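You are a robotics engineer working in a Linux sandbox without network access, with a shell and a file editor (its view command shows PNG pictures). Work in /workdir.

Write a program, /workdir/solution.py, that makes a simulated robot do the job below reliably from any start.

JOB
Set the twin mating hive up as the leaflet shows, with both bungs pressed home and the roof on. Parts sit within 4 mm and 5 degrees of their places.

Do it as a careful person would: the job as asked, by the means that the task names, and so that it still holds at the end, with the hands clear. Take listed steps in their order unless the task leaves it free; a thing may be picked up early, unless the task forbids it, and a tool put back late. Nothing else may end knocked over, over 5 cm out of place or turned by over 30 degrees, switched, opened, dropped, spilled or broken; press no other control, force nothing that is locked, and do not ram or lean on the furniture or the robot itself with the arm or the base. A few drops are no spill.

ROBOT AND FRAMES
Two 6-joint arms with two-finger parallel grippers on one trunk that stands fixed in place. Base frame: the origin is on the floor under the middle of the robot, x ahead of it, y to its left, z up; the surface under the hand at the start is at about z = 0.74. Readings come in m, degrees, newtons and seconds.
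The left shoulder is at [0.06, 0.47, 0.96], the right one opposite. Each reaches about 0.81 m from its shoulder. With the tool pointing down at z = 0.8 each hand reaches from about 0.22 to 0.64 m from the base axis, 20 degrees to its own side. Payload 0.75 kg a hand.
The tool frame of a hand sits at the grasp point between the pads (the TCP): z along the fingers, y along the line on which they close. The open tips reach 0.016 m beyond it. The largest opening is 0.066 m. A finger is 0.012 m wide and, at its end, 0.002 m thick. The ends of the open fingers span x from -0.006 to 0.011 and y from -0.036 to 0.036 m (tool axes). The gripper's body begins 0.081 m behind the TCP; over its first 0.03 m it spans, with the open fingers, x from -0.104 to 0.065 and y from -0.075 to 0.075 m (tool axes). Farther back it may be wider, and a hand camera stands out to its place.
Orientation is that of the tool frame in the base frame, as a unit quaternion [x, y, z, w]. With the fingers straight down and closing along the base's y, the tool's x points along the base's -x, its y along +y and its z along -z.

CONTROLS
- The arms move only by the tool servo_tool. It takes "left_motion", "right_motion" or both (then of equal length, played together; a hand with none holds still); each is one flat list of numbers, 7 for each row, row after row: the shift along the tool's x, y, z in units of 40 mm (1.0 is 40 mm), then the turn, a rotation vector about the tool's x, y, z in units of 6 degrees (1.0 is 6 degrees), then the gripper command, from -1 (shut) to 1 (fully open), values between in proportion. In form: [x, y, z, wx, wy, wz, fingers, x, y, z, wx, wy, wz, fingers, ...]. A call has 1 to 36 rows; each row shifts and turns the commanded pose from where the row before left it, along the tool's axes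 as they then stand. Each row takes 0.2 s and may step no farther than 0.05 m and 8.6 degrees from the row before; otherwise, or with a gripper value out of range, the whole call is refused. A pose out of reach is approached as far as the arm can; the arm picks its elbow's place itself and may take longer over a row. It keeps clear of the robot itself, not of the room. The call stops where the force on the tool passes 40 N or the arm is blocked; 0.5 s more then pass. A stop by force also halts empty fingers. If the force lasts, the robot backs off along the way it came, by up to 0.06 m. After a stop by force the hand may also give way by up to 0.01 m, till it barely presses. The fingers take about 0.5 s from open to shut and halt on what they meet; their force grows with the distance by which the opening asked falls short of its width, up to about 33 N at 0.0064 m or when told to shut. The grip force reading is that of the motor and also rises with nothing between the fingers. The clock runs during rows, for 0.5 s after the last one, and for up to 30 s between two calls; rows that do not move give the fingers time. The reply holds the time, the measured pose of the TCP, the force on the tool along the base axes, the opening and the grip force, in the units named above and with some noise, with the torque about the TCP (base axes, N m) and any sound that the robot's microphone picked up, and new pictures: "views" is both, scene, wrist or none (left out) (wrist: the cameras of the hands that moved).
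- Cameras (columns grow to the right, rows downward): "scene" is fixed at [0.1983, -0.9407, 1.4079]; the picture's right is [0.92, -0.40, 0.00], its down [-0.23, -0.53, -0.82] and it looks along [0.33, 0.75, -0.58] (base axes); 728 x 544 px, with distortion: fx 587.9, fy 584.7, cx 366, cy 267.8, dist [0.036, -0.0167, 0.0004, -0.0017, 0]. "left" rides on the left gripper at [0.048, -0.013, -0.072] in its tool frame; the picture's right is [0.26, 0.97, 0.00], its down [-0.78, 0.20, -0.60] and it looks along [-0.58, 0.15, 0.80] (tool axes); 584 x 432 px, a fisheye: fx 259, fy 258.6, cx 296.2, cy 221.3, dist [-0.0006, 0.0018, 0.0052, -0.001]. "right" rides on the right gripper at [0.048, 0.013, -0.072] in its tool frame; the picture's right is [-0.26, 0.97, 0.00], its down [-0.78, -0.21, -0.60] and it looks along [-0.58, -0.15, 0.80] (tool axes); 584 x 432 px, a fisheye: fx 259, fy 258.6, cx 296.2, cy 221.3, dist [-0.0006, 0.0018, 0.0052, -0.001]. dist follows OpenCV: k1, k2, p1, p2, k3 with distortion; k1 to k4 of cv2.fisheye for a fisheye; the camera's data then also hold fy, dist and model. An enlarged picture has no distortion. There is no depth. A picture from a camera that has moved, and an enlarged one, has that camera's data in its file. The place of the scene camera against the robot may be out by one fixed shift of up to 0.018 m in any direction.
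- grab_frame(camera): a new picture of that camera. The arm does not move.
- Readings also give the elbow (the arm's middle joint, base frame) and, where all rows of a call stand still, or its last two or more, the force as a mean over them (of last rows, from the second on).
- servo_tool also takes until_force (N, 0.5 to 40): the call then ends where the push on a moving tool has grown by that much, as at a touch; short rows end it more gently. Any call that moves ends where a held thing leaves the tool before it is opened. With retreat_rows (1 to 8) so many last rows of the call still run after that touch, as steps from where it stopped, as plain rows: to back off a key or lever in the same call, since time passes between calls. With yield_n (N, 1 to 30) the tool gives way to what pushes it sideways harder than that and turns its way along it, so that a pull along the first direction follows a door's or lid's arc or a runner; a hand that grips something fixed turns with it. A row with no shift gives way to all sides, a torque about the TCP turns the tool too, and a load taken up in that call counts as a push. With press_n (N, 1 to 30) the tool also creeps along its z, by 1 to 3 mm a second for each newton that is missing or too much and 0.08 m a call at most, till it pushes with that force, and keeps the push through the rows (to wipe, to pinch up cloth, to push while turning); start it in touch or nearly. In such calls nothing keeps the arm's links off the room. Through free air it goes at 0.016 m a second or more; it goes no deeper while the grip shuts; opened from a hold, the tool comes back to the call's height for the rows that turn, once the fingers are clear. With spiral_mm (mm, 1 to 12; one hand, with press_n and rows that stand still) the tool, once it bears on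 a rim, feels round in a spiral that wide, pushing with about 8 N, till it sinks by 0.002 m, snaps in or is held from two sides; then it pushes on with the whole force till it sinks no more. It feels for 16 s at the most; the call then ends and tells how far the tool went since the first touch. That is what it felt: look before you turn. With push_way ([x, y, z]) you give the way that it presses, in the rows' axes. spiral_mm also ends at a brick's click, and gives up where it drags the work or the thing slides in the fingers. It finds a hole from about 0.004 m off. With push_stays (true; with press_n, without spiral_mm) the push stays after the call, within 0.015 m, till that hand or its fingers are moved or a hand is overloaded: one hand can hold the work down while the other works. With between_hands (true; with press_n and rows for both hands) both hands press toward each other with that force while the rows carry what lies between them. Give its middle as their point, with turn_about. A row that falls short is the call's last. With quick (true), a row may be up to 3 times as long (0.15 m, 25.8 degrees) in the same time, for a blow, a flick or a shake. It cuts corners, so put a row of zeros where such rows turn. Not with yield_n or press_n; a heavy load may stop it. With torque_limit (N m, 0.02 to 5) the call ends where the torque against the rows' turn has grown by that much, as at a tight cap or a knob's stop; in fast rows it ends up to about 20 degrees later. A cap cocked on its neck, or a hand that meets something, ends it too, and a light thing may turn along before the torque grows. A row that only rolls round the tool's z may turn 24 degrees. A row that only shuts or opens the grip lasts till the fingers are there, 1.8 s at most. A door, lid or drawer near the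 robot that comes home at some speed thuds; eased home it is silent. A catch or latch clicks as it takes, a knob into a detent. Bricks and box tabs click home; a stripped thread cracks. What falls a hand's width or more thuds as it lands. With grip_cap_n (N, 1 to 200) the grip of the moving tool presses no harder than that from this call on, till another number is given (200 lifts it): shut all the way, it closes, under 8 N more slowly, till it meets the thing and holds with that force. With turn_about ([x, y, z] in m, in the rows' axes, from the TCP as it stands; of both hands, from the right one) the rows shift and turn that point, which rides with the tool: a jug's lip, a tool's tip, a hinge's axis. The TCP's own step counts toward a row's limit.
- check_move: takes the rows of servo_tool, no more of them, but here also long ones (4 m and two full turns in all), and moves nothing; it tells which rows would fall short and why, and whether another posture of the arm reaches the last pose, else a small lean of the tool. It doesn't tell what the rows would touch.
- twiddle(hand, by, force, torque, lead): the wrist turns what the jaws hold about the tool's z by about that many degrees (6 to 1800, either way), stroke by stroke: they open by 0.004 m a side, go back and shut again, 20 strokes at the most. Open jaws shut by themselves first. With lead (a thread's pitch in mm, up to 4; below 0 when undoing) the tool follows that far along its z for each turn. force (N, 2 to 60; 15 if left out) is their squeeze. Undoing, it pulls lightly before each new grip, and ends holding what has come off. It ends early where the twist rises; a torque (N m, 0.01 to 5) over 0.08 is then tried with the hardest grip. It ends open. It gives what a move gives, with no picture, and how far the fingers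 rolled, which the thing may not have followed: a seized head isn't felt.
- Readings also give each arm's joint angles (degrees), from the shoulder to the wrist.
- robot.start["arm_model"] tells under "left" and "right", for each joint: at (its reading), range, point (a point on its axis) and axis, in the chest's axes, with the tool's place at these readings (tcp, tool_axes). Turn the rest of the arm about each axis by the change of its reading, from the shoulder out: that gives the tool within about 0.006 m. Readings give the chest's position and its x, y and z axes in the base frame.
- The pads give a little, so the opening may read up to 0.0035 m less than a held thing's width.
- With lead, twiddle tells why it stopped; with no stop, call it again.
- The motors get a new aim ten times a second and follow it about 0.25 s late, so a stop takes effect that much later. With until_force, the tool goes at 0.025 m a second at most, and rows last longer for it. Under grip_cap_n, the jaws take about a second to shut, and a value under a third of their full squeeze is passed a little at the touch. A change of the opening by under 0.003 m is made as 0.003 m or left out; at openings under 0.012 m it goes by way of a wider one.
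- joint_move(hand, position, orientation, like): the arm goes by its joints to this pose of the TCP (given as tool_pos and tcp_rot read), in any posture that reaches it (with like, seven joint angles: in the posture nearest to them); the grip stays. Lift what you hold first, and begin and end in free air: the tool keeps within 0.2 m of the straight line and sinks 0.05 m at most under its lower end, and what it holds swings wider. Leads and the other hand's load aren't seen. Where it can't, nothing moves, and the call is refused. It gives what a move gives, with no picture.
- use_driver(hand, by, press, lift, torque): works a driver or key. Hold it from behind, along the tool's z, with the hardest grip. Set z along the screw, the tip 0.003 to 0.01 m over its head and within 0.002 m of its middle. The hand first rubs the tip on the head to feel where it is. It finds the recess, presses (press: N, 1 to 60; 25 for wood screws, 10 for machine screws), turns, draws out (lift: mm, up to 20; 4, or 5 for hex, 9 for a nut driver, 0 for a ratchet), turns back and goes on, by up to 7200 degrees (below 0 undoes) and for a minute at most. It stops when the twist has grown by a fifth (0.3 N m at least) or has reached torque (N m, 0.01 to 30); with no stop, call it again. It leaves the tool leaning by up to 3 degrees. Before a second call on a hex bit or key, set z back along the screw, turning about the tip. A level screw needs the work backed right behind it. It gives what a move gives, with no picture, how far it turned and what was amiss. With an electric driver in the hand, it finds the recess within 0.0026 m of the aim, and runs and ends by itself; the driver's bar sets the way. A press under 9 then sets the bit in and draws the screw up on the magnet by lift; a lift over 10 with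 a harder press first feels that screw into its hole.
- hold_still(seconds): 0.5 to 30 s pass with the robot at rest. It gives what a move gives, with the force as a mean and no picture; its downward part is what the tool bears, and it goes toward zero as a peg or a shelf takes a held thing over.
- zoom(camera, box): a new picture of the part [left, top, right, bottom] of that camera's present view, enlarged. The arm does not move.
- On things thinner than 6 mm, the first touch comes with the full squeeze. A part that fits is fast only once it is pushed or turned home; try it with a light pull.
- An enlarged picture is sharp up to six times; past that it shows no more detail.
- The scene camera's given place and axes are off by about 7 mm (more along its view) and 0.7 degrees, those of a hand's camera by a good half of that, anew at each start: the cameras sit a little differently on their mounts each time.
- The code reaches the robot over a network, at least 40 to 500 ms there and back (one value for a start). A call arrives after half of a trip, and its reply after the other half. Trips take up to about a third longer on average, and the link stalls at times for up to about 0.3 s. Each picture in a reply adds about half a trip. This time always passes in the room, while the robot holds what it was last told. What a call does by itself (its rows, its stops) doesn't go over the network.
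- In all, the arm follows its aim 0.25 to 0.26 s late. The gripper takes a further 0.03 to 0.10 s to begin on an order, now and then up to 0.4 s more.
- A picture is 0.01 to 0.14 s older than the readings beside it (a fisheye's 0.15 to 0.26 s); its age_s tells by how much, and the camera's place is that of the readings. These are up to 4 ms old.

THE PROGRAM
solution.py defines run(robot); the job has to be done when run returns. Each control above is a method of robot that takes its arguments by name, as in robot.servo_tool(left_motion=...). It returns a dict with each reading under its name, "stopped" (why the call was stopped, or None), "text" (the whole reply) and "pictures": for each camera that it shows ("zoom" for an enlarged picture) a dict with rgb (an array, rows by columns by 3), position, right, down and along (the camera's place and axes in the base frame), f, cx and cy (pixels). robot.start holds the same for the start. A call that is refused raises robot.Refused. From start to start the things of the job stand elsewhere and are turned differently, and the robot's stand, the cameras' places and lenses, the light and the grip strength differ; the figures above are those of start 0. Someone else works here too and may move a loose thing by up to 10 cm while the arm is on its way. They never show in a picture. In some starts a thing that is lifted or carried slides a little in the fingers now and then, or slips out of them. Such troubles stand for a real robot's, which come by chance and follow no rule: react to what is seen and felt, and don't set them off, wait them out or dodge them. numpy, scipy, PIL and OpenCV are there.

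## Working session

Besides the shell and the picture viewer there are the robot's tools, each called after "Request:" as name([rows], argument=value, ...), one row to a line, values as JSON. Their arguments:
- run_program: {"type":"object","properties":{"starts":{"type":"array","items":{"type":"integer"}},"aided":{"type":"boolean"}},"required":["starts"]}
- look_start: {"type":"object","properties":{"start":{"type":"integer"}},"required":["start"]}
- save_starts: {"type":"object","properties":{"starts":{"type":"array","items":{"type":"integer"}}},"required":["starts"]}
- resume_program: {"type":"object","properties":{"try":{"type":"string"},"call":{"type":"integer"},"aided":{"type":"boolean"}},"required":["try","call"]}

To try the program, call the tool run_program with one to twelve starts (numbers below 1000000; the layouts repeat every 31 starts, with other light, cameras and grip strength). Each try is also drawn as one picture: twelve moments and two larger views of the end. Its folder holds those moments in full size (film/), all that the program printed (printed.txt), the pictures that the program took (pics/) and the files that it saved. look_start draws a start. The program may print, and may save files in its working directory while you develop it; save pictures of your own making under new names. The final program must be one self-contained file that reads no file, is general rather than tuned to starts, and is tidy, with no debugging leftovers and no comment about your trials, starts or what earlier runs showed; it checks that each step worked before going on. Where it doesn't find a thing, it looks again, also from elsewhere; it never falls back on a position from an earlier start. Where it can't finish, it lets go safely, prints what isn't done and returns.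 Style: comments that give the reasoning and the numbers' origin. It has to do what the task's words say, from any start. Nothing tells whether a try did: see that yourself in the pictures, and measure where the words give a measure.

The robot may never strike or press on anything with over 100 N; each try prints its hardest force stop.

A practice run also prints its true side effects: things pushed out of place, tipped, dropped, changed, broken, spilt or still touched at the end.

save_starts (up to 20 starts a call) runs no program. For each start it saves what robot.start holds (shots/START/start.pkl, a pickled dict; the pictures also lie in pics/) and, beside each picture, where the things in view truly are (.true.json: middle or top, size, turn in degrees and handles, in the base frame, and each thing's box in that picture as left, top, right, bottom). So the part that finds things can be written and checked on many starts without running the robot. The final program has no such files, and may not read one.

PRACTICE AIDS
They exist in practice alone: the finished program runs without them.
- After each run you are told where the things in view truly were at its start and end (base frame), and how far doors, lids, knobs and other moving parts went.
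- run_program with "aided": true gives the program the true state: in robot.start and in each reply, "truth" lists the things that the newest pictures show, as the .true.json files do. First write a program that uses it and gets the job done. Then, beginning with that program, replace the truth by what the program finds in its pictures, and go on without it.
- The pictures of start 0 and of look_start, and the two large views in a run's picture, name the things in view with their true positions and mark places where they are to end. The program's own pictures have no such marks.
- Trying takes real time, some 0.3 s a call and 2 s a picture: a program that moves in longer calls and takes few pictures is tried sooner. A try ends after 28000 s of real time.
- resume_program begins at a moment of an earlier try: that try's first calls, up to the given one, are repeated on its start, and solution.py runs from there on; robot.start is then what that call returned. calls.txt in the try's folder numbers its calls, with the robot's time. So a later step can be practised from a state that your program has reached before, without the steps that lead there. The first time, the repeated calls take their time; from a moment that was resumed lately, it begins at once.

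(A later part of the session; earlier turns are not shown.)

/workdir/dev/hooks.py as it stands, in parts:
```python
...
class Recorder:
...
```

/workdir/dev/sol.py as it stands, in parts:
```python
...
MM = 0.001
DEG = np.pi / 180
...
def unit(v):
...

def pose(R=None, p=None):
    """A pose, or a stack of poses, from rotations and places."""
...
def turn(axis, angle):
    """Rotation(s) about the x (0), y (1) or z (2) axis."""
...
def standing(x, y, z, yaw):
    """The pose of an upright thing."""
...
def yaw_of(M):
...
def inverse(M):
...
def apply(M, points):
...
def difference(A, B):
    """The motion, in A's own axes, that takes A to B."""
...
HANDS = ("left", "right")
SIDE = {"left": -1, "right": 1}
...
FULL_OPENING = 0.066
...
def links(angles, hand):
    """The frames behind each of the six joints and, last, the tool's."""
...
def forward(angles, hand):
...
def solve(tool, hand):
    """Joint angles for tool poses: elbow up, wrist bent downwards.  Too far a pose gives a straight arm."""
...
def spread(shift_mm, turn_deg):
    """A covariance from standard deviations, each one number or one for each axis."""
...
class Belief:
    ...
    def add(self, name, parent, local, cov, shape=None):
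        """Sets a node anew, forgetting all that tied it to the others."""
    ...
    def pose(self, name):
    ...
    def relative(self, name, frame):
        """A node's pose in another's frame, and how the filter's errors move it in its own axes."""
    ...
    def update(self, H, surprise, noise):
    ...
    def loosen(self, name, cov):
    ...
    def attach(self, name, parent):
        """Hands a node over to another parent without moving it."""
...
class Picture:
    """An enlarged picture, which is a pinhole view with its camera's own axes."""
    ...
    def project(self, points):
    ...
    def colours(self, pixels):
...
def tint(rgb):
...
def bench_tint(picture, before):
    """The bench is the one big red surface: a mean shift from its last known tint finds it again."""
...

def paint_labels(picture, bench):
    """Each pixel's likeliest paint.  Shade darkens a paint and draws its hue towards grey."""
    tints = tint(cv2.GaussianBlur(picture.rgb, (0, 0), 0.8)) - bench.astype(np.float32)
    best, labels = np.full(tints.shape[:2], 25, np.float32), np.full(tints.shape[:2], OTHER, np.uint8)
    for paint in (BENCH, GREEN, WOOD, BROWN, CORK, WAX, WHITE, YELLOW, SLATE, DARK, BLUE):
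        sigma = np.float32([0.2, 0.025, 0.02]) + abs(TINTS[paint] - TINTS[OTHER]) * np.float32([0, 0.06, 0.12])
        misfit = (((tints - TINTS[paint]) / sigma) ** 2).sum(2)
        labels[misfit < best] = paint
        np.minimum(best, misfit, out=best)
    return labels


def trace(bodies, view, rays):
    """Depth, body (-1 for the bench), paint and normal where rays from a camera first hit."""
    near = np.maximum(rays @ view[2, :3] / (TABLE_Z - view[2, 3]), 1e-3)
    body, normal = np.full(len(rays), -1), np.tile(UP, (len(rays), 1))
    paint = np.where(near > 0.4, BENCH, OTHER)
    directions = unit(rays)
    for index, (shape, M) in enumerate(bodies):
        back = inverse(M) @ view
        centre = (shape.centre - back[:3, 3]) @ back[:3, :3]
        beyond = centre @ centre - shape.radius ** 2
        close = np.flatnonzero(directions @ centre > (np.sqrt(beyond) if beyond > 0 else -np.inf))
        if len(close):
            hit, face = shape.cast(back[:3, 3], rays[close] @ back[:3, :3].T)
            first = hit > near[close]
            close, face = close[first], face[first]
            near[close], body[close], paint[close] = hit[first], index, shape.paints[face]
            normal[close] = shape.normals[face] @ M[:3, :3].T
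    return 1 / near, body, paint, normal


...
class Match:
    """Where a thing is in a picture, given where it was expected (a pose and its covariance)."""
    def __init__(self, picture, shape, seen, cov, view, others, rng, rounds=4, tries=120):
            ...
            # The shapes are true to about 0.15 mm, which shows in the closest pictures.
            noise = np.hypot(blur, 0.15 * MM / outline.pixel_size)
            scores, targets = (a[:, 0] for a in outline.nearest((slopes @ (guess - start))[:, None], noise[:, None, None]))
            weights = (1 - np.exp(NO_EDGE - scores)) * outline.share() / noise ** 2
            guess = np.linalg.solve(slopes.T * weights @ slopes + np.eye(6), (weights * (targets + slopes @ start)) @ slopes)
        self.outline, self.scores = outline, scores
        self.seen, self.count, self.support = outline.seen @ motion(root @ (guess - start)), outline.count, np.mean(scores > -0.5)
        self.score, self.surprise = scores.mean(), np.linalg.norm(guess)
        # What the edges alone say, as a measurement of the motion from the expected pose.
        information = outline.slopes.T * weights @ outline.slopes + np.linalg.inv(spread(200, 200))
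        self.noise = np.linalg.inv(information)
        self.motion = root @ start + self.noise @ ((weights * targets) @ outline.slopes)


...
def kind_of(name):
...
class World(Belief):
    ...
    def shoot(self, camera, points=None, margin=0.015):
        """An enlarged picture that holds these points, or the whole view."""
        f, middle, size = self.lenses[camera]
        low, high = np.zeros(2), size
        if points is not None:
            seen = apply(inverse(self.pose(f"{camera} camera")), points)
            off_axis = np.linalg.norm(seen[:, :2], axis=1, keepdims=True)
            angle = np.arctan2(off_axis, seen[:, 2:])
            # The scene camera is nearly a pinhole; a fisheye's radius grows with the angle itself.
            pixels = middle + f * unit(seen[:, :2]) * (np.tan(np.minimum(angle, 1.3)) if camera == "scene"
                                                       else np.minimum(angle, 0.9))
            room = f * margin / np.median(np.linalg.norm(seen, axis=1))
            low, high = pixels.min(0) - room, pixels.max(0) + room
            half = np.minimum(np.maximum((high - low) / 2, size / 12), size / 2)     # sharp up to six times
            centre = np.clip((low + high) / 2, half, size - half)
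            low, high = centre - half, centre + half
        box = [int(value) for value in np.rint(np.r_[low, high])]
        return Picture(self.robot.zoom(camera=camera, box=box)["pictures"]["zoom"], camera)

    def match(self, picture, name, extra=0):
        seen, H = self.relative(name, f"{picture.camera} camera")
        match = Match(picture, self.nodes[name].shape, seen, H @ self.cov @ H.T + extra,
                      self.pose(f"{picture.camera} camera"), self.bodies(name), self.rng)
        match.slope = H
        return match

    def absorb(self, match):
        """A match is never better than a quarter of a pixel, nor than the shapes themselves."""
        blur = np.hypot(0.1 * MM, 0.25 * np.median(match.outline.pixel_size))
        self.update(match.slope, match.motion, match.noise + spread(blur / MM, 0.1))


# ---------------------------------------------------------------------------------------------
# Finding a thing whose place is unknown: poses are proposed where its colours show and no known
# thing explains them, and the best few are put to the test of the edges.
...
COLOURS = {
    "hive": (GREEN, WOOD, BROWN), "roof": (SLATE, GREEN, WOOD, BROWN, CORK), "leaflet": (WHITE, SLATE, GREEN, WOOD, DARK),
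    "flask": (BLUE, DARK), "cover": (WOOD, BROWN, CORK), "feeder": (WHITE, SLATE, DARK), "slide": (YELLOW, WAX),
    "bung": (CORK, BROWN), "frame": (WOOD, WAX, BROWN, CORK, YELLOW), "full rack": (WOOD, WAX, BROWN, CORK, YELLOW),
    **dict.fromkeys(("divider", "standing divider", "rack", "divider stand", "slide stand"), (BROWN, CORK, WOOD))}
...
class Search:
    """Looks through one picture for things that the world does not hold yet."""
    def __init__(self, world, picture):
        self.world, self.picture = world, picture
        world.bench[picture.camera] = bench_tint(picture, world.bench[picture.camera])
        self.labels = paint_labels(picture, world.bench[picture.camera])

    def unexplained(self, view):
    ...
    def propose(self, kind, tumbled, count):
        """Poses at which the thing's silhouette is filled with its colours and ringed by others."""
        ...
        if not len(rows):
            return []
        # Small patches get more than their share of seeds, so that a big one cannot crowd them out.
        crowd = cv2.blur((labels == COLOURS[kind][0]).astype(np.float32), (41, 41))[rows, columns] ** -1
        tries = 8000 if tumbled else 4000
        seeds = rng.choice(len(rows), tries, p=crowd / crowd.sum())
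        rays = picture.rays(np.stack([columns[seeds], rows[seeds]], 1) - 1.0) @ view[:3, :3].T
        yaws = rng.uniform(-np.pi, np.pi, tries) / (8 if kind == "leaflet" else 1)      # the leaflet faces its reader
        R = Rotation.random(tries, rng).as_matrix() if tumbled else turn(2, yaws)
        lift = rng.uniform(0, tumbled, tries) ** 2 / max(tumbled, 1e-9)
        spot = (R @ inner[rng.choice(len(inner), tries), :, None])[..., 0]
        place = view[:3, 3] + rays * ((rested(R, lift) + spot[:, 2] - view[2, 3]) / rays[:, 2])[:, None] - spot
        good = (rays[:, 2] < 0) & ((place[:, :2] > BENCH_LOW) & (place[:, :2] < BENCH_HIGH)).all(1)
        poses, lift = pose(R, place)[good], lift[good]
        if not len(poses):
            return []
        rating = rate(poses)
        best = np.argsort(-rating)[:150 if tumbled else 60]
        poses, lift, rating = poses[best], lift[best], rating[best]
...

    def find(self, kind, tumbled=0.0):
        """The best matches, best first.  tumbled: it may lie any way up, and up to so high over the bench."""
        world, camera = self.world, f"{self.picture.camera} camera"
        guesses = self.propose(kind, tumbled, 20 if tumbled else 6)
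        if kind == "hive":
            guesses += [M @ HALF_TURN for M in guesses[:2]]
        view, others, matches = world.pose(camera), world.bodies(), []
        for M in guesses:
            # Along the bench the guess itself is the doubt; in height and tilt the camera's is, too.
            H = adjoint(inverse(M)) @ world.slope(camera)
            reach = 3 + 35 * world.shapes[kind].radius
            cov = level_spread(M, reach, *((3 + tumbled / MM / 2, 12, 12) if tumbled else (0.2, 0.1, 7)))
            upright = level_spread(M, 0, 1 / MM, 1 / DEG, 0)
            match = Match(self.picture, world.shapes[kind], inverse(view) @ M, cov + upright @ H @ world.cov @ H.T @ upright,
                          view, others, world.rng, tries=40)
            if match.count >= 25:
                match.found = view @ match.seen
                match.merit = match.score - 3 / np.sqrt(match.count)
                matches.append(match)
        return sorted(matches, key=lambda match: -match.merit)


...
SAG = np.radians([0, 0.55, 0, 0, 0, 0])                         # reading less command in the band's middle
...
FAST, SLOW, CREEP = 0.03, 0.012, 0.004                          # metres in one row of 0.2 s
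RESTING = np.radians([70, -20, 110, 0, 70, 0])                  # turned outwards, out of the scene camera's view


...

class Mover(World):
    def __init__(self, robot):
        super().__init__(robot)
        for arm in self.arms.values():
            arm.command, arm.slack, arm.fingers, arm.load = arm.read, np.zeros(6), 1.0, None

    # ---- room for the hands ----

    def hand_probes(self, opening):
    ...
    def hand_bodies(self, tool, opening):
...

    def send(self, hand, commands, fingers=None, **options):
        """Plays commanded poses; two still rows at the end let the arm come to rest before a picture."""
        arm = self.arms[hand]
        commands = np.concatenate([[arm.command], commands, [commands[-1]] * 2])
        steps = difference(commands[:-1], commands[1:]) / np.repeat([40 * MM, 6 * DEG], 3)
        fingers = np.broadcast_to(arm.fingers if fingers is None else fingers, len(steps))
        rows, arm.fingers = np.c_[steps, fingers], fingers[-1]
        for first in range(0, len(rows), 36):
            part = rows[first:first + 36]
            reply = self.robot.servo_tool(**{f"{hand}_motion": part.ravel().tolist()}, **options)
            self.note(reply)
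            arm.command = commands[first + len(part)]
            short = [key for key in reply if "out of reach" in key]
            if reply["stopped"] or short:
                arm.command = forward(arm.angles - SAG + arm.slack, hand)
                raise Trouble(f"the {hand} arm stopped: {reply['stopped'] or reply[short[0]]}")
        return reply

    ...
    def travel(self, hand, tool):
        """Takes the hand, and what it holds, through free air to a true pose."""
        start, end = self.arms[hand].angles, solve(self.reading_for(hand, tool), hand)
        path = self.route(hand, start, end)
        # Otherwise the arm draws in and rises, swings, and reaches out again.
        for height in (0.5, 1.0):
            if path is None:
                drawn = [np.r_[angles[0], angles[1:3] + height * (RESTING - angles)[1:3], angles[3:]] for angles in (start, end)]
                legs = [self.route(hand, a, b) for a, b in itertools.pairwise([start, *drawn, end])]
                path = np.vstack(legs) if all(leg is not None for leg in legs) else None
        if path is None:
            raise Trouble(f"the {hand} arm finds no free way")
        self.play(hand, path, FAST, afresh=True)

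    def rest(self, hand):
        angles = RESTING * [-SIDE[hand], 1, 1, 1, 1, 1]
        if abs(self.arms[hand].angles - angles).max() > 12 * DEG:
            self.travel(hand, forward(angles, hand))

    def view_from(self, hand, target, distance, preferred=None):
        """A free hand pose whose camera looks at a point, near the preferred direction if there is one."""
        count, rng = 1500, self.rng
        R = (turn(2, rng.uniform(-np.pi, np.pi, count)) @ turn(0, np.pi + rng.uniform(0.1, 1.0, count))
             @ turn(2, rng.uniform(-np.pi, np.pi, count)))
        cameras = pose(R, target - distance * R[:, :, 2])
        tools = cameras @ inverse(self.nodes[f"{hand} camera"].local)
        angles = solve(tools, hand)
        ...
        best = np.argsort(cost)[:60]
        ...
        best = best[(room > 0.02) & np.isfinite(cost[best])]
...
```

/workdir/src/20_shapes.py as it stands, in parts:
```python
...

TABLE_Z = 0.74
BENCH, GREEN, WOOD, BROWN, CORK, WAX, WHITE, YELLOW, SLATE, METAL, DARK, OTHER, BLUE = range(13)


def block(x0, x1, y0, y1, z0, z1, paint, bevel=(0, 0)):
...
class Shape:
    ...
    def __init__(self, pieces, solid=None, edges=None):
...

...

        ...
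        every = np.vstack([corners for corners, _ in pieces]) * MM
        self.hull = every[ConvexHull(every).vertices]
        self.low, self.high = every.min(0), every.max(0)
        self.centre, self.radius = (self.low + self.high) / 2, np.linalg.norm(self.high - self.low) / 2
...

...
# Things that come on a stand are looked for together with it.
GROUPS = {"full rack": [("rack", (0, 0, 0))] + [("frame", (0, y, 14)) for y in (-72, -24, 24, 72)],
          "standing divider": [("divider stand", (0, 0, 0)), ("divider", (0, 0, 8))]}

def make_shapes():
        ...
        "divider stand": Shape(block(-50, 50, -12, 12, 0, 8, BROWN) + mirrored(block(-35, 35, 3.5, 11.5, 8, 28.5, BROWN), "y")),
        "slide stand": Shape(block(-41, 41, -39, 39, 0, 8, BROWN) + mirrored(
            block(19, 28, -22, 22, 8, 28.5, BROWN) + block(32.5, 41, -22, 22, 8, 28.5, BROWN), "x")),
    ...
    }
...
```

View /workdir/v/a.png

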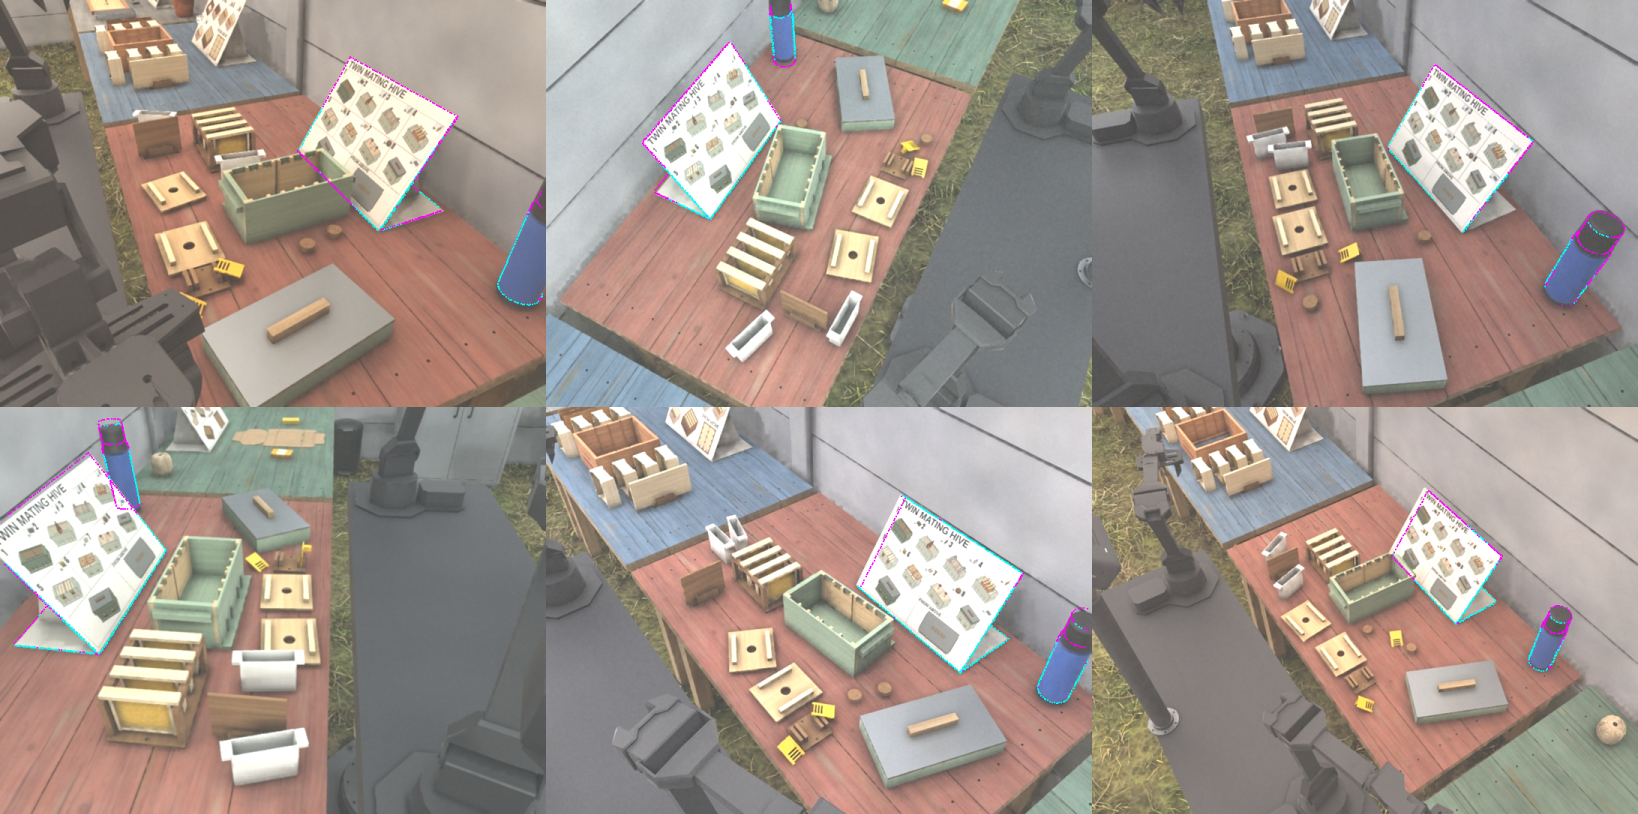

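```bash
cd /workdir; python - <<'E'
p='src/20_shapes.py';s=open(p).read()
s=s.replace('''        self.hull = every[ConvexHull(every).vertices]
''','''        hull = ConvexHull(every)
        self.hull = every[hull.vertices]
        # The ways in which it may lie: one for each facet of its hull, likelier the larger the facet.
        a, b, c = np.swapaxes(every[hull.simplices], 0, 1)
        self.rest_odds = np.linalg.norm(np.cross(b - a, c - a), axis=1) / (2 * hull.area)
        level = unit(b - a)
        self.rests = np.stack([level, np.cross(level, hull.equations[:, :3]), -hull.equations[:, :3]], 1)
''')
s=s.replace("TABLE_Z = 0.74\n","TABLE_Z = 0.74\n# The bench's edges shift against the robot by some centimetres; it surely covers this much.\nSURE_BENCH = np.array([[0.26, -0.6], [0.92, 0.52]])\n")
open(p,'w').write(s)

p='src/50_vision.py';s=open(p).read()
s=s.replace('''def paint_labels(picture, bench):
    """Each pixel's likeliest paint.  Shade darkens a paint and draws its hue towards grey."""
    tints = tint(cv2.GaussianBlur(picture.rgb, (0, 0), 0.8)) - bench.astype(np.float32)
''','''def paint_labels(rgb, bench):
    """Each pixel's likeliest paint.  Shade darkens a paint and draws its hue towards grey."""
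    tints = tint(rgb) - bench.astype(np.float32)
''')
s=s.replace('''    paint = np.where(near > 0.4, BENCH, OTHER)
''','''    spots = view[:2, 3] + rays @ view[:2, :3].T / near[:, None]
    paint = np.where(((spots > SURE_BENCH[0]) & (spots < SURE_BENCH[1])).all(1), BENCH, OTHER)
''')
s=s.replace('''        # What the edges alone say, as a measurement of the motion from the expected pose.
''','''        # What the edges alone say, without the expectation.
''')
s=s.replace('''        self.motion = root @ start + self.noise @ ((weights * targets) @ outline.slopes)
''','''        self.measured = outline.seen, self.noise @ ((weights * targets) @ outline.slopes)

    def fill(self, colours, bench):
        """The share of the thing's visible face that shows one of its colours."""
        pixels = self.picture.project(apply(self.seen, self.shape.corners))
        low, high = np.clip([pixels.min(0), pixels.max(0)], 0, self.picture.size - 1)
        grid = np.stack(np.meshgrid(*np.linspace(low, high, 24).T), -1).reshape(-1, 2)
        bodies = [(self.shape, self.view @ self.seen)] + self.others
        grid = grid[trace(bodies, self.view, self.picture.rays(grid))[1] == 0]
        return np.isin(paint_labels(self.picture.colours(grid[None]), bench), colours).mean() if len(grid) else 0.0
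''')
open(p,'w').write(s)

p='src/60_world.py';s=open(p).read()
i=s.index('    def match(self')
s=s[:i]+'''    def match(self, picture, name, extra=0):
        seen, H = self.relative(name, f"{picture.camera} camera")
        return Match(picture, self.nodes[name].shape, seen, H @ self.cov @ H.T + extra,
                     self.pose(f"{picture.camera} camera"), self.bodies(name), self.rng)

    def absorb(self, name, match, roughness=0):
        """A match is never better than a quarter of a pixel, nor than the shapes themselves."""
        seen, H = self.relative(name, f"{match.picture.camera} camera")
        blur = np.hypot(0.1 * MM, 0.25 * np.median(match.outline.pixel_size))
        surprise = difference(seen, match.measured[0]) + match.measured[1]
        noise = match.noise + spread(blur / MM, 0.1) + roughness
        # A measurement far off all expectation is more likely a little wrong than the belief is.
        oddness = surprise @ np.linalg.solve(H @ self.cov @ H.T + noise, surprise)
        self.update(H, surprise, noise * max(1, oddness / 15) ** 2)
'''
s=s.replace('''        return Picture(self.robot.zoom(camera=camera, box=box)["pictures"]["zoom"], camera)
''','''        picture = Picture(self.robot.zoom(camera=camera, box=box)["pictures"]["zoom"], camera)
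        self.bench[camera] = bench_tint(picture, self.bench[camera])
        return picture
''')
s=s.replace('''        low, high = np.zeros(2), size
''','''        low, high = (np.zeros(2), size) if camera == "scene" else (middle - 0.72 * f, middle + 0.72 * f)
''')
s=s.replace("else np.minimum(angle, 0.9))","else np.minimum(angle, 0.75))")
open(p,'w').write(s)

p='src/62_search.py';s=open(p).read()
s=s.replace('''        world.bench[picture.camera] = bench_tint(picture, world.bench[picture.camera])
        self.labels = paint_labels(picture, world.bench[picture.camera])
''','''        self.labels = paint_labels(cv2.GaussianBlur(picture.rgb, (0, 0), 0.8), world.bench[picture.camera])
''')
s=s.replace('''        R = Rotation.random(tries, rng).as_matrix() if tumbled else turn(2, yaws)
        lift = rng.uniform(0, tumbled, tries) ** 2 / max(tumbled, 1e-9)
''','''        R, lift = turn(2, yaws), np.zeros(tries)
        if tumbled:
            # Half of the seeds lie flat on the bench; the others lean or lie on something.
            R, half = R @ shape.rests[rng.choice(len(shape.rests), tries, p=shape.rest_odds)], tries // 2
            R[:half] = Rotation.from_rotvec(rng.normal(size=(half, 3)) * 0.3).as_matrix() @ R[:half]
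            lift[:half] = tumbled * rng.uniform(0, 1, half) ** 2
''')
s=s.replace('''            if match.count >= 25:
                match.found = view @ match.seen
                match.merit = match.score - 3 / np.sqrt(match.count)
''','''            if match.count >= 20:
                match.found, match.filled = view @ match.seen, match.fill(COLOURS[kind], world.bench[self.picture.camera])
                match.merit = match.score - 3 / np.sqrt(match.count) + 2 * (match.filled - 1)
''')
open(p,'w').write(s)
E
cat > src/64_looking.py <<'E'


# ---------------------------------------------------------------------------------------------
# Looking: keeping track of the known things, and finding the missing ones.
# ---------------------------------------------------------------------------------------------

# Large things come first, so that they explain their pixels and hide what lies behind them.
INVENTORY = ("roof", "hive", "full rack", "cover 1", "cover 2", "leaflet", "flask", "feeder 1", "feeder 2",
             "standing divider", "slide stand", "slide 1", "slide 2", "bung 1", "bung 2")
ROUGH = ("leaflet", "flask")                    # mere obstacles, with shapes true to some millimetres only
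FIXTURES = ROUGH + ("rack", "divider stand", "slide stand")
# The share of edge points that show: over 0.45 where a thing is, under 0.35 at chance likenesses.
SURE, DOUBTFUL = 0.42, 0.25
LEVEL_PLAY, FREE_PLAY = spread([4, 4, 0], [0, 0, 3]), spread(3, 3)


class Looker(World):
    def put(self, name, M, cov, play):
        """play: how the thing may have moved between two looks."""
        self.add(name, None, M, cov, self.shapes[kind_of(name)])
        self.nodes[name].play = play
        self.things.append(name)

    def forget(self, name):
        self.things.remove(name)
        self.nodes[name].shape = None

    def enter(self, name, match, tumbled):
        """Takes a thing that was found into the belief."""
        M = match.found
        if tumbled:
            self.put(name, M, spread(50, 20), FREE_PLAY)
        else:
            self.put(name, standing(M[0, 3], M[1, 3], TABLE_Z, yaw_of(M)), spread([50, 50, 0.3], [0.1, 0.1, 20]), LEVEL_PLAY)
        self.absorb(name, match, spread(8, 1.5) * (name in ROUGH))
        for number, (kind, place) in enumerate(GROUPS.get(name, ())):
            part = f"frame {number}" if kind == "frame" else kind
            self.put(part, np.eye(4), spread([1.5, 1, 0.3], [0.5, 0.3, 0.7]) * bool(number), FREE_PLAY if number else LEVEL_PLAY)
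            self.nodes[part].parent, self.nodes[part].local = name, pose(p=np.array(place) * MM)
            self.attach(part, None)
        if name in GROUPS:
            self.forget(name)

    def discover(self, camera, names, tumbled=0.0):
        """Looks for things in a camera's whole view and confirms each in an enlarged picture."""
        whole = Search(self, self.shoot(camera))
        self.see_fingers(whole.picture)
        for name in names:
            kind, tried = kind_of(name), []
            loose = max(tumbled, 0.02 * (kind == "slide"))
            shape = self.shapes[kind]
            for guess in whole.find(kind, loose):
                middle = apply(guess.found, shape.centre)
                if (guess.support < DOUBTFUL or guess.filled < 0.4 or len(tried) == 3
                        or any(np.linalg.norm(middle - other) < shape.radius / 2 for other in tried)):
                    continue
                tried.append(middle)
                close = self.shoot(camera, apply(guess.found, shape.corners), 0.02)
                matches = Search(self, close).find(kind, loose, [guess.found])
                if matches and matches[0].filled > 0.55 and matches[0].support > (DOUBTFUL if name in ROUGH else SURE):
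                    self.enter(name, matches[0], loose)
                    break

    def see_fingers(self, picture):
        """The fingers' outlines tell how the camera sits on its hand."""
        for name in (f"{picture.camera} finger 0", f"{picture.camera} finger 2"):
            if name in self.nodes:
                match = self.match(picture, name)
                if match.count >= 30 and match.support > 0.6:
                    self.absorb(name, match, spread(0.2, 0.3))

    def track(self, picture, name):
        """True if the thing shows near its believed pose, False if it is gone, None if the picture cannot tell."""
        play = self.nodes[name].play
        match = self.match(picture, name)
        if match.count < 25:
            return None
        moved = False
        if match.support < 0.85:
            other = self.match(picture, name, play)
            moved = other.count > 0.7 * match.count and other.score > match.score + 0.25
            match = other if moved else match
        filled = match.fill(COLOURS[kind_of(name)], self.bench[picture.camera])
        if match.support < SURE or filled < 0.4:
            return False if match.count > 60 and (match.support < DOUBTFUL or filled < 0.4) else None
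        if moved:
            self.loosen(name, 4 * play)
        self.absorb(name, match)
        return True

    def look(self, camera, names, points=None):
        """One picture of some points, or of the whole view; tells for each thing what track does."""
        picture = self.shoot(camera, points)
        self.see_fingers(picture)
        return {name: self.track(picture, name) for name in names}
E
python - <<'E'
p='/workdir/src/62_search.py';s=open(p).read()
s=s.replace("def find(self, kind, tumbled=0.0):","def find(self, kind, tumbled=0.0, hints=()):")
s=s.replace("guesses = self.propose(kind, tumbled, 20 if tumbled else 6)","guesses = [*hints, *self.propose(kind, tumbled, 16 if tumbled else 6)]")
open(p,'w').write(s)
p='/workdir/src/70_motion.py';s=open(p).read()
s=s.replace("class Mover(World):","class Mover(Looker):")
s=s.replace('''RESTING = np.radians([70, -20, 110, 0, 70, 0])                  # turned outwards, out of the scene camera's view
''','''DRAWN_IN = np.radians([0, -20, 110, 0, 70, 0])
''')
s=s.replace("height * (RESTING - angles)","height * (DRAWN_IN - angles)")
s=s.replace('''        self.play(hand, path, FAST, afresh=True)
''','''        self.play(hand, path, FAST, afresh=True)
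        self.anchor(hand)
''')
s=s.replace('''                arm.command = forward(arm.angles - SAG + arm.slack, hand)
''','''                self.anchor(hand)
''')
s=s.replace('''    def send(self''','''    def anchor(self, hand):
        """The robot does not tell its command, and a sum of rows drifts; in free air the readings give it."""
        arm = self.arms[hand]
        arm.command = forward(arm.angles - SAG + arm.slack, hand)

    def send(self''')
s=s.replace('''arm.command, arm.slack, arm.fingers, arm.load = arm.read, np.zeros(6), 1.0, None
''','''arm.command, arm.slack, arm.fingers, arm.load = arm.read, np.zeros(6), 1.0, None
            arm.resting = self.resting_posture(arm.hand)
''')
i=s.index('    def rest(self');j=s.index('    def view_from')
s=s[:i]+'''    def resting_posture(self, hand):
        """The arm turned outwards, so that it hides as little of the bench from the scene camera as it can."""
        view, parts = self.pose("scene camera"), self.robot_shapes
        spots = np.stack(np.meshgrid(np.linspace(0.24, 0.8, 20), np.linspace(-0.7, 0.6, 40), TABLE_Z), -1).reshape(-1, 3)
        rays = apply(inverse(view), spots)

        def hidden(angles):
            frames = links(angles, hand)
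            bodies = [(parts["upper arm"], frames[1]), (parts["forearm"], frames[3])] + self.hand_bodies(frames[6], FULL_OPENING)
            return np.sum(trace(bodies, view, rays)[1] >= 0) + 3 * abs(angles[0])

        return min((np.radians([-SIDE[hand] * waist, lean, elbow, 0, 60, 0]) for waist in (45, 70, 90, 110, 125)
                    for lean, elbow in ((-20, 110), (15, 90), (-45, 135))), key=hidden)

    def rest(self, hand):
        arm = self.arms[hand]
        if abs(arm.angles - arm.resting).max() > 12 * DEG:
            self.travel(hand, forward(arm.resting, hand))

'''+s[j:]
open(p,'w').write(s)
E
cat >> dev/hooks.py <<'E'

# ---- logging
import sol
LOG=[None]
def log(*a):
    if LOG[0] is None:LOG[0]=open('log.txt','w')
    print(*a,file=LOG[0],flush=True)
def f1(v,n=1):return '('+' '.join(f'%.{n}f'%x for x in np.ravel(v))+')'
def show(M):
    r=sol.Rotation.from_matrix(M[:3,:3]).as_euler('ZYX',degrees=True);return f1(M[:3,3]*1000)+f1(r)
def wrap_method(cls,name,after):
    f=getattr(cls,name)
    def g(self,*a,**k):
        r=f(self,*a,**k);after(self,r,*a,**k);return r
    setattr(cls,name,g)
def truth_error(w,name):
    """believed minus true centre (mm) and yaw"""
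    NM={'hive':'twin mating hive','divider':'divider','frame':'mini frame','feeder':'mini feeder','cover':'inner cover','roof':'mating hive roof','slide':'queen guard slide','bung':'cork bung'}
    k=sol.kind_of(name);T=[t for t in getattr(w.robot,'truth',None) or [] if t['name']==NM.get(k)]
    if not T:return ''
    M=w.pose(name);c=sol.apply(M,w.shapes[k].centre);t=min(T,key=lambda t:np.linalg.norm(c-t['centre']))
    y=np.degrees(sol.yaw_of(M))-t['yaw'];y=(y+180)%360-180 if k in('hive','slide') else (y+90)%180-90
    return 'err'+f1((c-t['centre'])*1000,0)+('' if k=='bung' else ' yaw%.0f'%y)+' tilt%.0f/%d'%(np.degrees(np.arccos(min(1,M[2,2]))),t['tilt'])
def install():
    def found(s,r,kind,*a,**k):log(f'   find #{s.world.robot.n} {s.picture.camera} f{s.picture.f:.0f} {kind}:',*['[s%.2f f%.2f m%.2f n%d %s]'%(m.support,m.filled,m.merit,m.count,f1(m.found[:2,3]*1000,0)) for m in r[:3]])
    wrap_method(sol.Search,'find',found)
    def entered(s,r,name,*a):log(f' enter {name}',show(s.pose(name)),truth_error(s,name))
    wrap_method(sol.Looker,'enter',entered)
    def matched(s,r,pic,name,extra=0):s.__dict__.setdefault('_m',[]).append(r);s._m=s._m[-3:]
    wrap_method(sol.World,'match',matched)
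    f=sol.Looker.track
    def track(s,pic,name):
        s._m=[];cam=pic.camera+' camera';A=s.relative(name,cam)[0];r=f(s,pic,name)
        if s._m[0].count>=25:
            d=sol.difference(A,s.relative(name,cam)[0])
            log(f'   track #{s.robot.n} {pic.camera} {name} {r}',*['s%.2f/%.2f n%d'%(m.support,m.score,m.count) for m in s._m],'d',f1(d[:3]*1000),f1(np.degrees(d[3:])))
        return r
    sol.Looker.track=track
E
cat > solution.py <<'E'
import os;os.environ['OMP_NUM_THREADS']='1'
import sys;sys.path.insert(0,'/workdir/dev')
from sol import *
from hooks import *
def run(robot):
    install();main(Recorder(robot))
def main(robot):
    w=Mover(robot);t=time.time()
    for h in HANDS:w.rest(h)
    log('rested',time.time()-t)
    w.discover('scene',INVENTORY)
    log('discovered',time.time()-t)
    for h in HANDS:
        for x,y in((.45,.35),(.5,.08)):
            T=w.view_from(h,np.array([x,-y*SIDE[h],.76]),.36,[.6,.2*SIDE[h],-1]);w.travel(h,T)
            w.look(h,[n for n in w.things if n not in ROUGH])
        w.rest(h)
    w.look('scene',[n for n in w.things if n not in ROUGH])
    robot.truth=robot.start['truth']+robot.truth
    log('missing',[n for n in INVENTORY if n not in w.nodes],time.time()-t)
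    for n in w.things:log('=',n,truth_error(w,n))
E
python build.py
```

```text
(no output)
```

Request:
run_program(starts=[0,6,12,16], aided=true)

```text
start 0: the program ran to its end; ended at 85 s after 27 calls; force stops 0; side effects: none; picture: runs/013_start0/film.png
truly, at the start (base frame, m): twin mating hive middle [0.577, -0.148, 0.797], turned -179.0 degrees; divider middle [0.355, 0.252, 0.8], turned 0.0 degrees; mini frame middle [0.53, 0.257, 0.799], turned 0.0 degrees; mini frame middle [0.53, 0.209, 0.799], turned 0.0 degrees; mini frame middle [0.53, 0.161, 0.799], turned 0.0 degrees; mini frame middle [0.53, 0.113, 0.799], turned 0.0 degrees; mini feeder middle [0.525, 0.022, 0.78], turned -8.0 degrees; queen guard slide middle [0.279, -0.362, 0.744], turned -120.0 degrees; inner cover middle [0.343, 0.035, 0.752], turned 10.0 degrees; mini feeder middle [0.373, 0.373, 0.78], turned -30.0 degrees; queen guard slide middle [0.375, -0.311, 0.758], turned 58.0 degrees; inner cover middle [0.324, -0.194, 0.752], turned 1.0 degrees; mating hive roof middle [0.436, -0.508, 0.775], turned 10.0 degrees; cork bung middle [0.563, -0.297, 0.749], turned -156.0 degrees; cork bung middle [0.64, -0.279, 0.749], turned -169.0 degrees
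truly, at the end (base frame, m): twin mating hive middle [0.577, -0.148, 0.797], turned -179.0 degrees; divider middle [0.355, 0.252, 0.8], turned 0.0 degrees; mini frame middle [0.53, 0.257, 0.799], turned 0.0 degrees; mini frame middle [0.53, 0.209, 0.799], turned 0.0 degrees; mini frame middle [0.53, 0.161, 0.799], turned 0.0 degrees; mini frame middle [0.53, 0.113, 0.799], turned 0.0 degrees; mini feeder middle [0.525, 0.022, 0.78], turned -8.0 degrees; queen guard slide middle [0.279, -0.362, 0.744], turned -120.0 degrees; inner cover middle [0.343, 0.035, 0.752], turned 10.0 degrees; mini feeder middle [0.373, 0.373, 0.78], turned -30.0 degrees; queen guard slide middle [0.375, -0.311, 0.758], turned 58.0 degrees; inner cover middle [0.324, -0.194, 0.752], turned 1.0 degrees; mating hive roof middle [0.436, -0.508, 0.775], turned 10.0 degrees; cork bung middle [0.563, -0.297, 0.749], turned -156.0 degrees; cork bung middle [0.64, -0.279, 0.749], turned -169.0 degrees; comb section middle [0.319, 0.922, 0.794], turned -89.0 degrees

start 6: the program ran to its end; ended at 97 s after 34 calls; force stops 0; side effects: none; picture: runs/013_start6/film.png
truly, at the start (base frame, m): twin mating hive middle [0.498, 0.001, 0.797], turned -91.0 degrees; divider middle [0.355, 0.352, 0.8], turned 0.0 degrees; mini frame middle [0.53, 0.357, 0.799], turned 0.0 degrees; mini frame middle [0.53, 0.309, 0.799], turned 0.0 degrees; mini frame middle [0.53, 0.261, 0.799], turned 0.0 degrees; mini frame middle [0.53, 0.213, 0.799], turned 0.0 degrees; mini feeder middle [0.373, 0.219, 0.78], turned 3.0 degrees; queen guard slide middle [0.328, -0.213, 0.76], turned -33.0 degrees; inner cover middle [0.31, 0.092, 0.752], turned 9.0 degrees; mini feeder middle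 [0.299, 0.305, 0.78], turned -12.0 degrees; queen guard slide middle [0.43, -0.179, 0.744], turned -36.0 degrees; inner cover middle [0.332, -0.082, 0.752], turned 0.0 degrees; mating hive roof middle [0.533, -0.401, 0.775], turned 157.0 degrees; cork bung middle [0.591, -0.214, 0.749], turned -111.0 degrees; cork bung middle [0.532, -0.202, 0.749], turned 4.0 degrees
truly, at the end (base frame, m): twin mating hive middle [0.498, 0.001, 0.797], turned -91.0 degrees; divider middle [0.355, 0.352, 0.8], turned 0.0 degrees; mini frame middle [0.53, 0.357, 0.799], turned 0.0 degrees; mini frame middle [0.53, 0.309, 0.799], turned 0.0 degrees; mini frame middle [0.53, 0.261, 0.799], turned 0.0 degrees; mini frame middle [0.53, 0.213, 0.799], turned 0.0 degrees; mini feeder middle [0.373, 0.219, 0.78], turned 3.0 degrees; queen guard slide middle [0.328, -0.213, 0.76], turned -33.0 degrees; inner cover middle [0.31, 0.092, 0.752], turned 9.0 degrees; mini feeder middle [0.299, 0.305, 0.78], turned -12.0 degrees; queen guard slide middle [0.43, -0.179, 0.744], turned -36.0 degrees; inner cover middle [0.332, -0.082, 0.752], turned 0.0 degrees; mating hive roof middle [0.533, -0.401, 0.775], turned 157.0 degrees; cork bung middle [0.591, -0.214, 0.749], turned -111.0 degrees; cork bung middle [0.532, -0.202, 0.749], turned 4.0 degrees; comb section middle [0.319, 1.022, 0.794], turned -89.0 degrees

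start 12: the program ran to its end; ended at 71 s after 27 calls; force stops 0; side effects: none; picture: runs/013_start12/film.png
truly, at the start (base frame, m): twin mating hive middle [0.507, -0.05, 0.797], turned -91.0 degrees; divider middle [0.355, 0.302, 0.8], turned 0.0 degrees; mini frame middle [0.53, 0.307, 0.799], turned 0.0 degrees; mini frame middle [0.53, 0.259, 0.799], turned 0.0 degrees; mini frame middle [0.53, 0.211, 0.799], turned 0.0 degrees; mini frame middle [0.53, 0.163, 0.799], turned 0.0 degrees; mini feeder middle [0.337, 0.175, 0.78], turned -173.0 degrees; queen guard slide middle [0.289, -0.255, 0.775], turned -90.0 degrees; inner cover middle [0.307, 0.05, 0.752], turned 6.0 degrees; mini feeder middle [0.321, 0.36, 0.78], turned -163.0 degrees; queen guard slide middle [0.42, -0.242, 0.744], turned 58.0 degrees; inner cover middle [0.328, -0.126, 0.752], turned 4.0 degrees; mating hive roof middle [0.43, -0.473, 0.775], turned 121.0 degrees; cork bung middle [0.536, -0.249, 0.749], turned -146.0 degrees; cork bung middle [0.61, -0.25, 0.749], turned -47.0 degrees
truly, at the end (base frame, m): twin mating hive middle [0.507, -0.05, 0.797], turned -91.0 degrees; divider middle [0.355, 0.302, 0.8], turned 0.0 degrees; mini frame middle [0.53, 0.307, 0.799], turned 0.0 degrees; mini frame middle [0.53, 0.259, 0.799], turned 0.0 degrees; mini frame middle [0.53, 0.211, 0.799], turned 0.0 degrees; mini frame middle [0.53, 0.163, 0.799], turned 0.0 degrees; mini feeder middle [0.337, 0.175, 0.78], turned -173.0 degrees; queen guard slide middle [0.289, -0.255, 0.775], turned -90.0 degrees; inner cover middle [0.307, 0.05, 0.752], turned 6.0 degrees; mini feeder middle [0.321, 0.36, 0.78], turned -163.0 degrees; queen guard slide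 middle [0.42, -0.242, 0.744], turned 58.0 degrees; inner cover middle [0.328, -0.126, 0.752], turned 4.0 degrees; mating hive roof middle [0.43, -0.473, 0.775], turned 121.0 degrees; comb section middle [0.319, 0.972, 0.794], turned -89.0 degrees; comb section middle [0.401, 0.972, 0.794], turned -90.0 degrees

start 16: the program ran to its end; ended at 91 s after 33 calls; force stops 0; side effects: none; picture: runs/013_start16/film.png
truly, at the start (base frame, m): twin mating hive middle [0.619, -0.074, 0.797], turned 8.0 degrees; divider middle [0.405, 0.302, 0.8], turned 0.0 degrees; mini frame middle [0.58, 0.307, 0.799], turned 0.0 degrees; mini frame middle [0.58, 0.259, 0.799], turned 0.0 degrees; mini frame middle [0.58, 0.211, 0.799], turned 0.0 degrees; mini frame middle [0.58, 0.163, 0.799], turned 0.0 degrees; mini feeder middle [0.531, 0.085, 0.78], turned 11.0 degrees; queen guard slide middle [0.339, -0.255, 0.775], turned -90.0 degrees; inner cover middle [0.37, 0.044, 0.752], turned 2.0 degrees; mini feeder middle [0.541, 0.4, 0.78], turned -93.0 degrees; queen guard slide middle [0.355, -0.331, 0.744], turned -44.0 degrees; inner cover middle [0.363, -0.137, 0.752], turned 7.0 degrees; mating hive roof middle [0.582, -0.402, 0.775], turned 7.0 degrees; cork bung middle [0.541, -0.259, 0.749], turned 173.0 degrees; cork bung middle [0.616, -0.249, 0.749], turned 89.0 degrees; comb section middle [0.369, 0.972, 0.794], turned -89.0 degrees
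truly, at the end (base frame, m): twin mating hive middle [0.619, -0.074, 0.797], turned 8.0 degrees; divider middle [0.405, 0.302, 0.8], turned 0.0 degrees; mini frame middle [0.58, 0.307, 0.799], turned 0.0 degrees; mini frame middle [0.58, 0.259, 0.799], turned 0.0 degrees; mini frame middle [0.58, 0.211, 0.799], turned 0.0 degrees; mini frame middle [0.58, 0.163, 0.799], turned 0.0 degrees; mini feeder middle [0.531, 0.085, 0.78], turned 11.0 degrees; queen guard slide middle [0.339, -0.255, 0.775], turned -90.0 degrees; inner cover middle [0.37, 0.044, 0.752], turned 2.0 degrees; mini feeder middle [0.541, 0.4, 0.78], turned -93.0 degrees; queen guard slide middle [0.355, -0.331, 0.744], turned -44.0 degrees; inner cover middle [0.363, -0.137, 0.752], turned 7.0 degrees; mating hive roof middle [0.582, -0.402, 0.775], turned 7.0 degrees; cork bung middle [0.541, -0.259, 0.749], turned 173.0 degrees; cork bung middle [0.616, -0.249, 0.749], turned 89.0 degrees; comb section middle [0.369, 0.972, 0.794], turned -89.0 degrees
```

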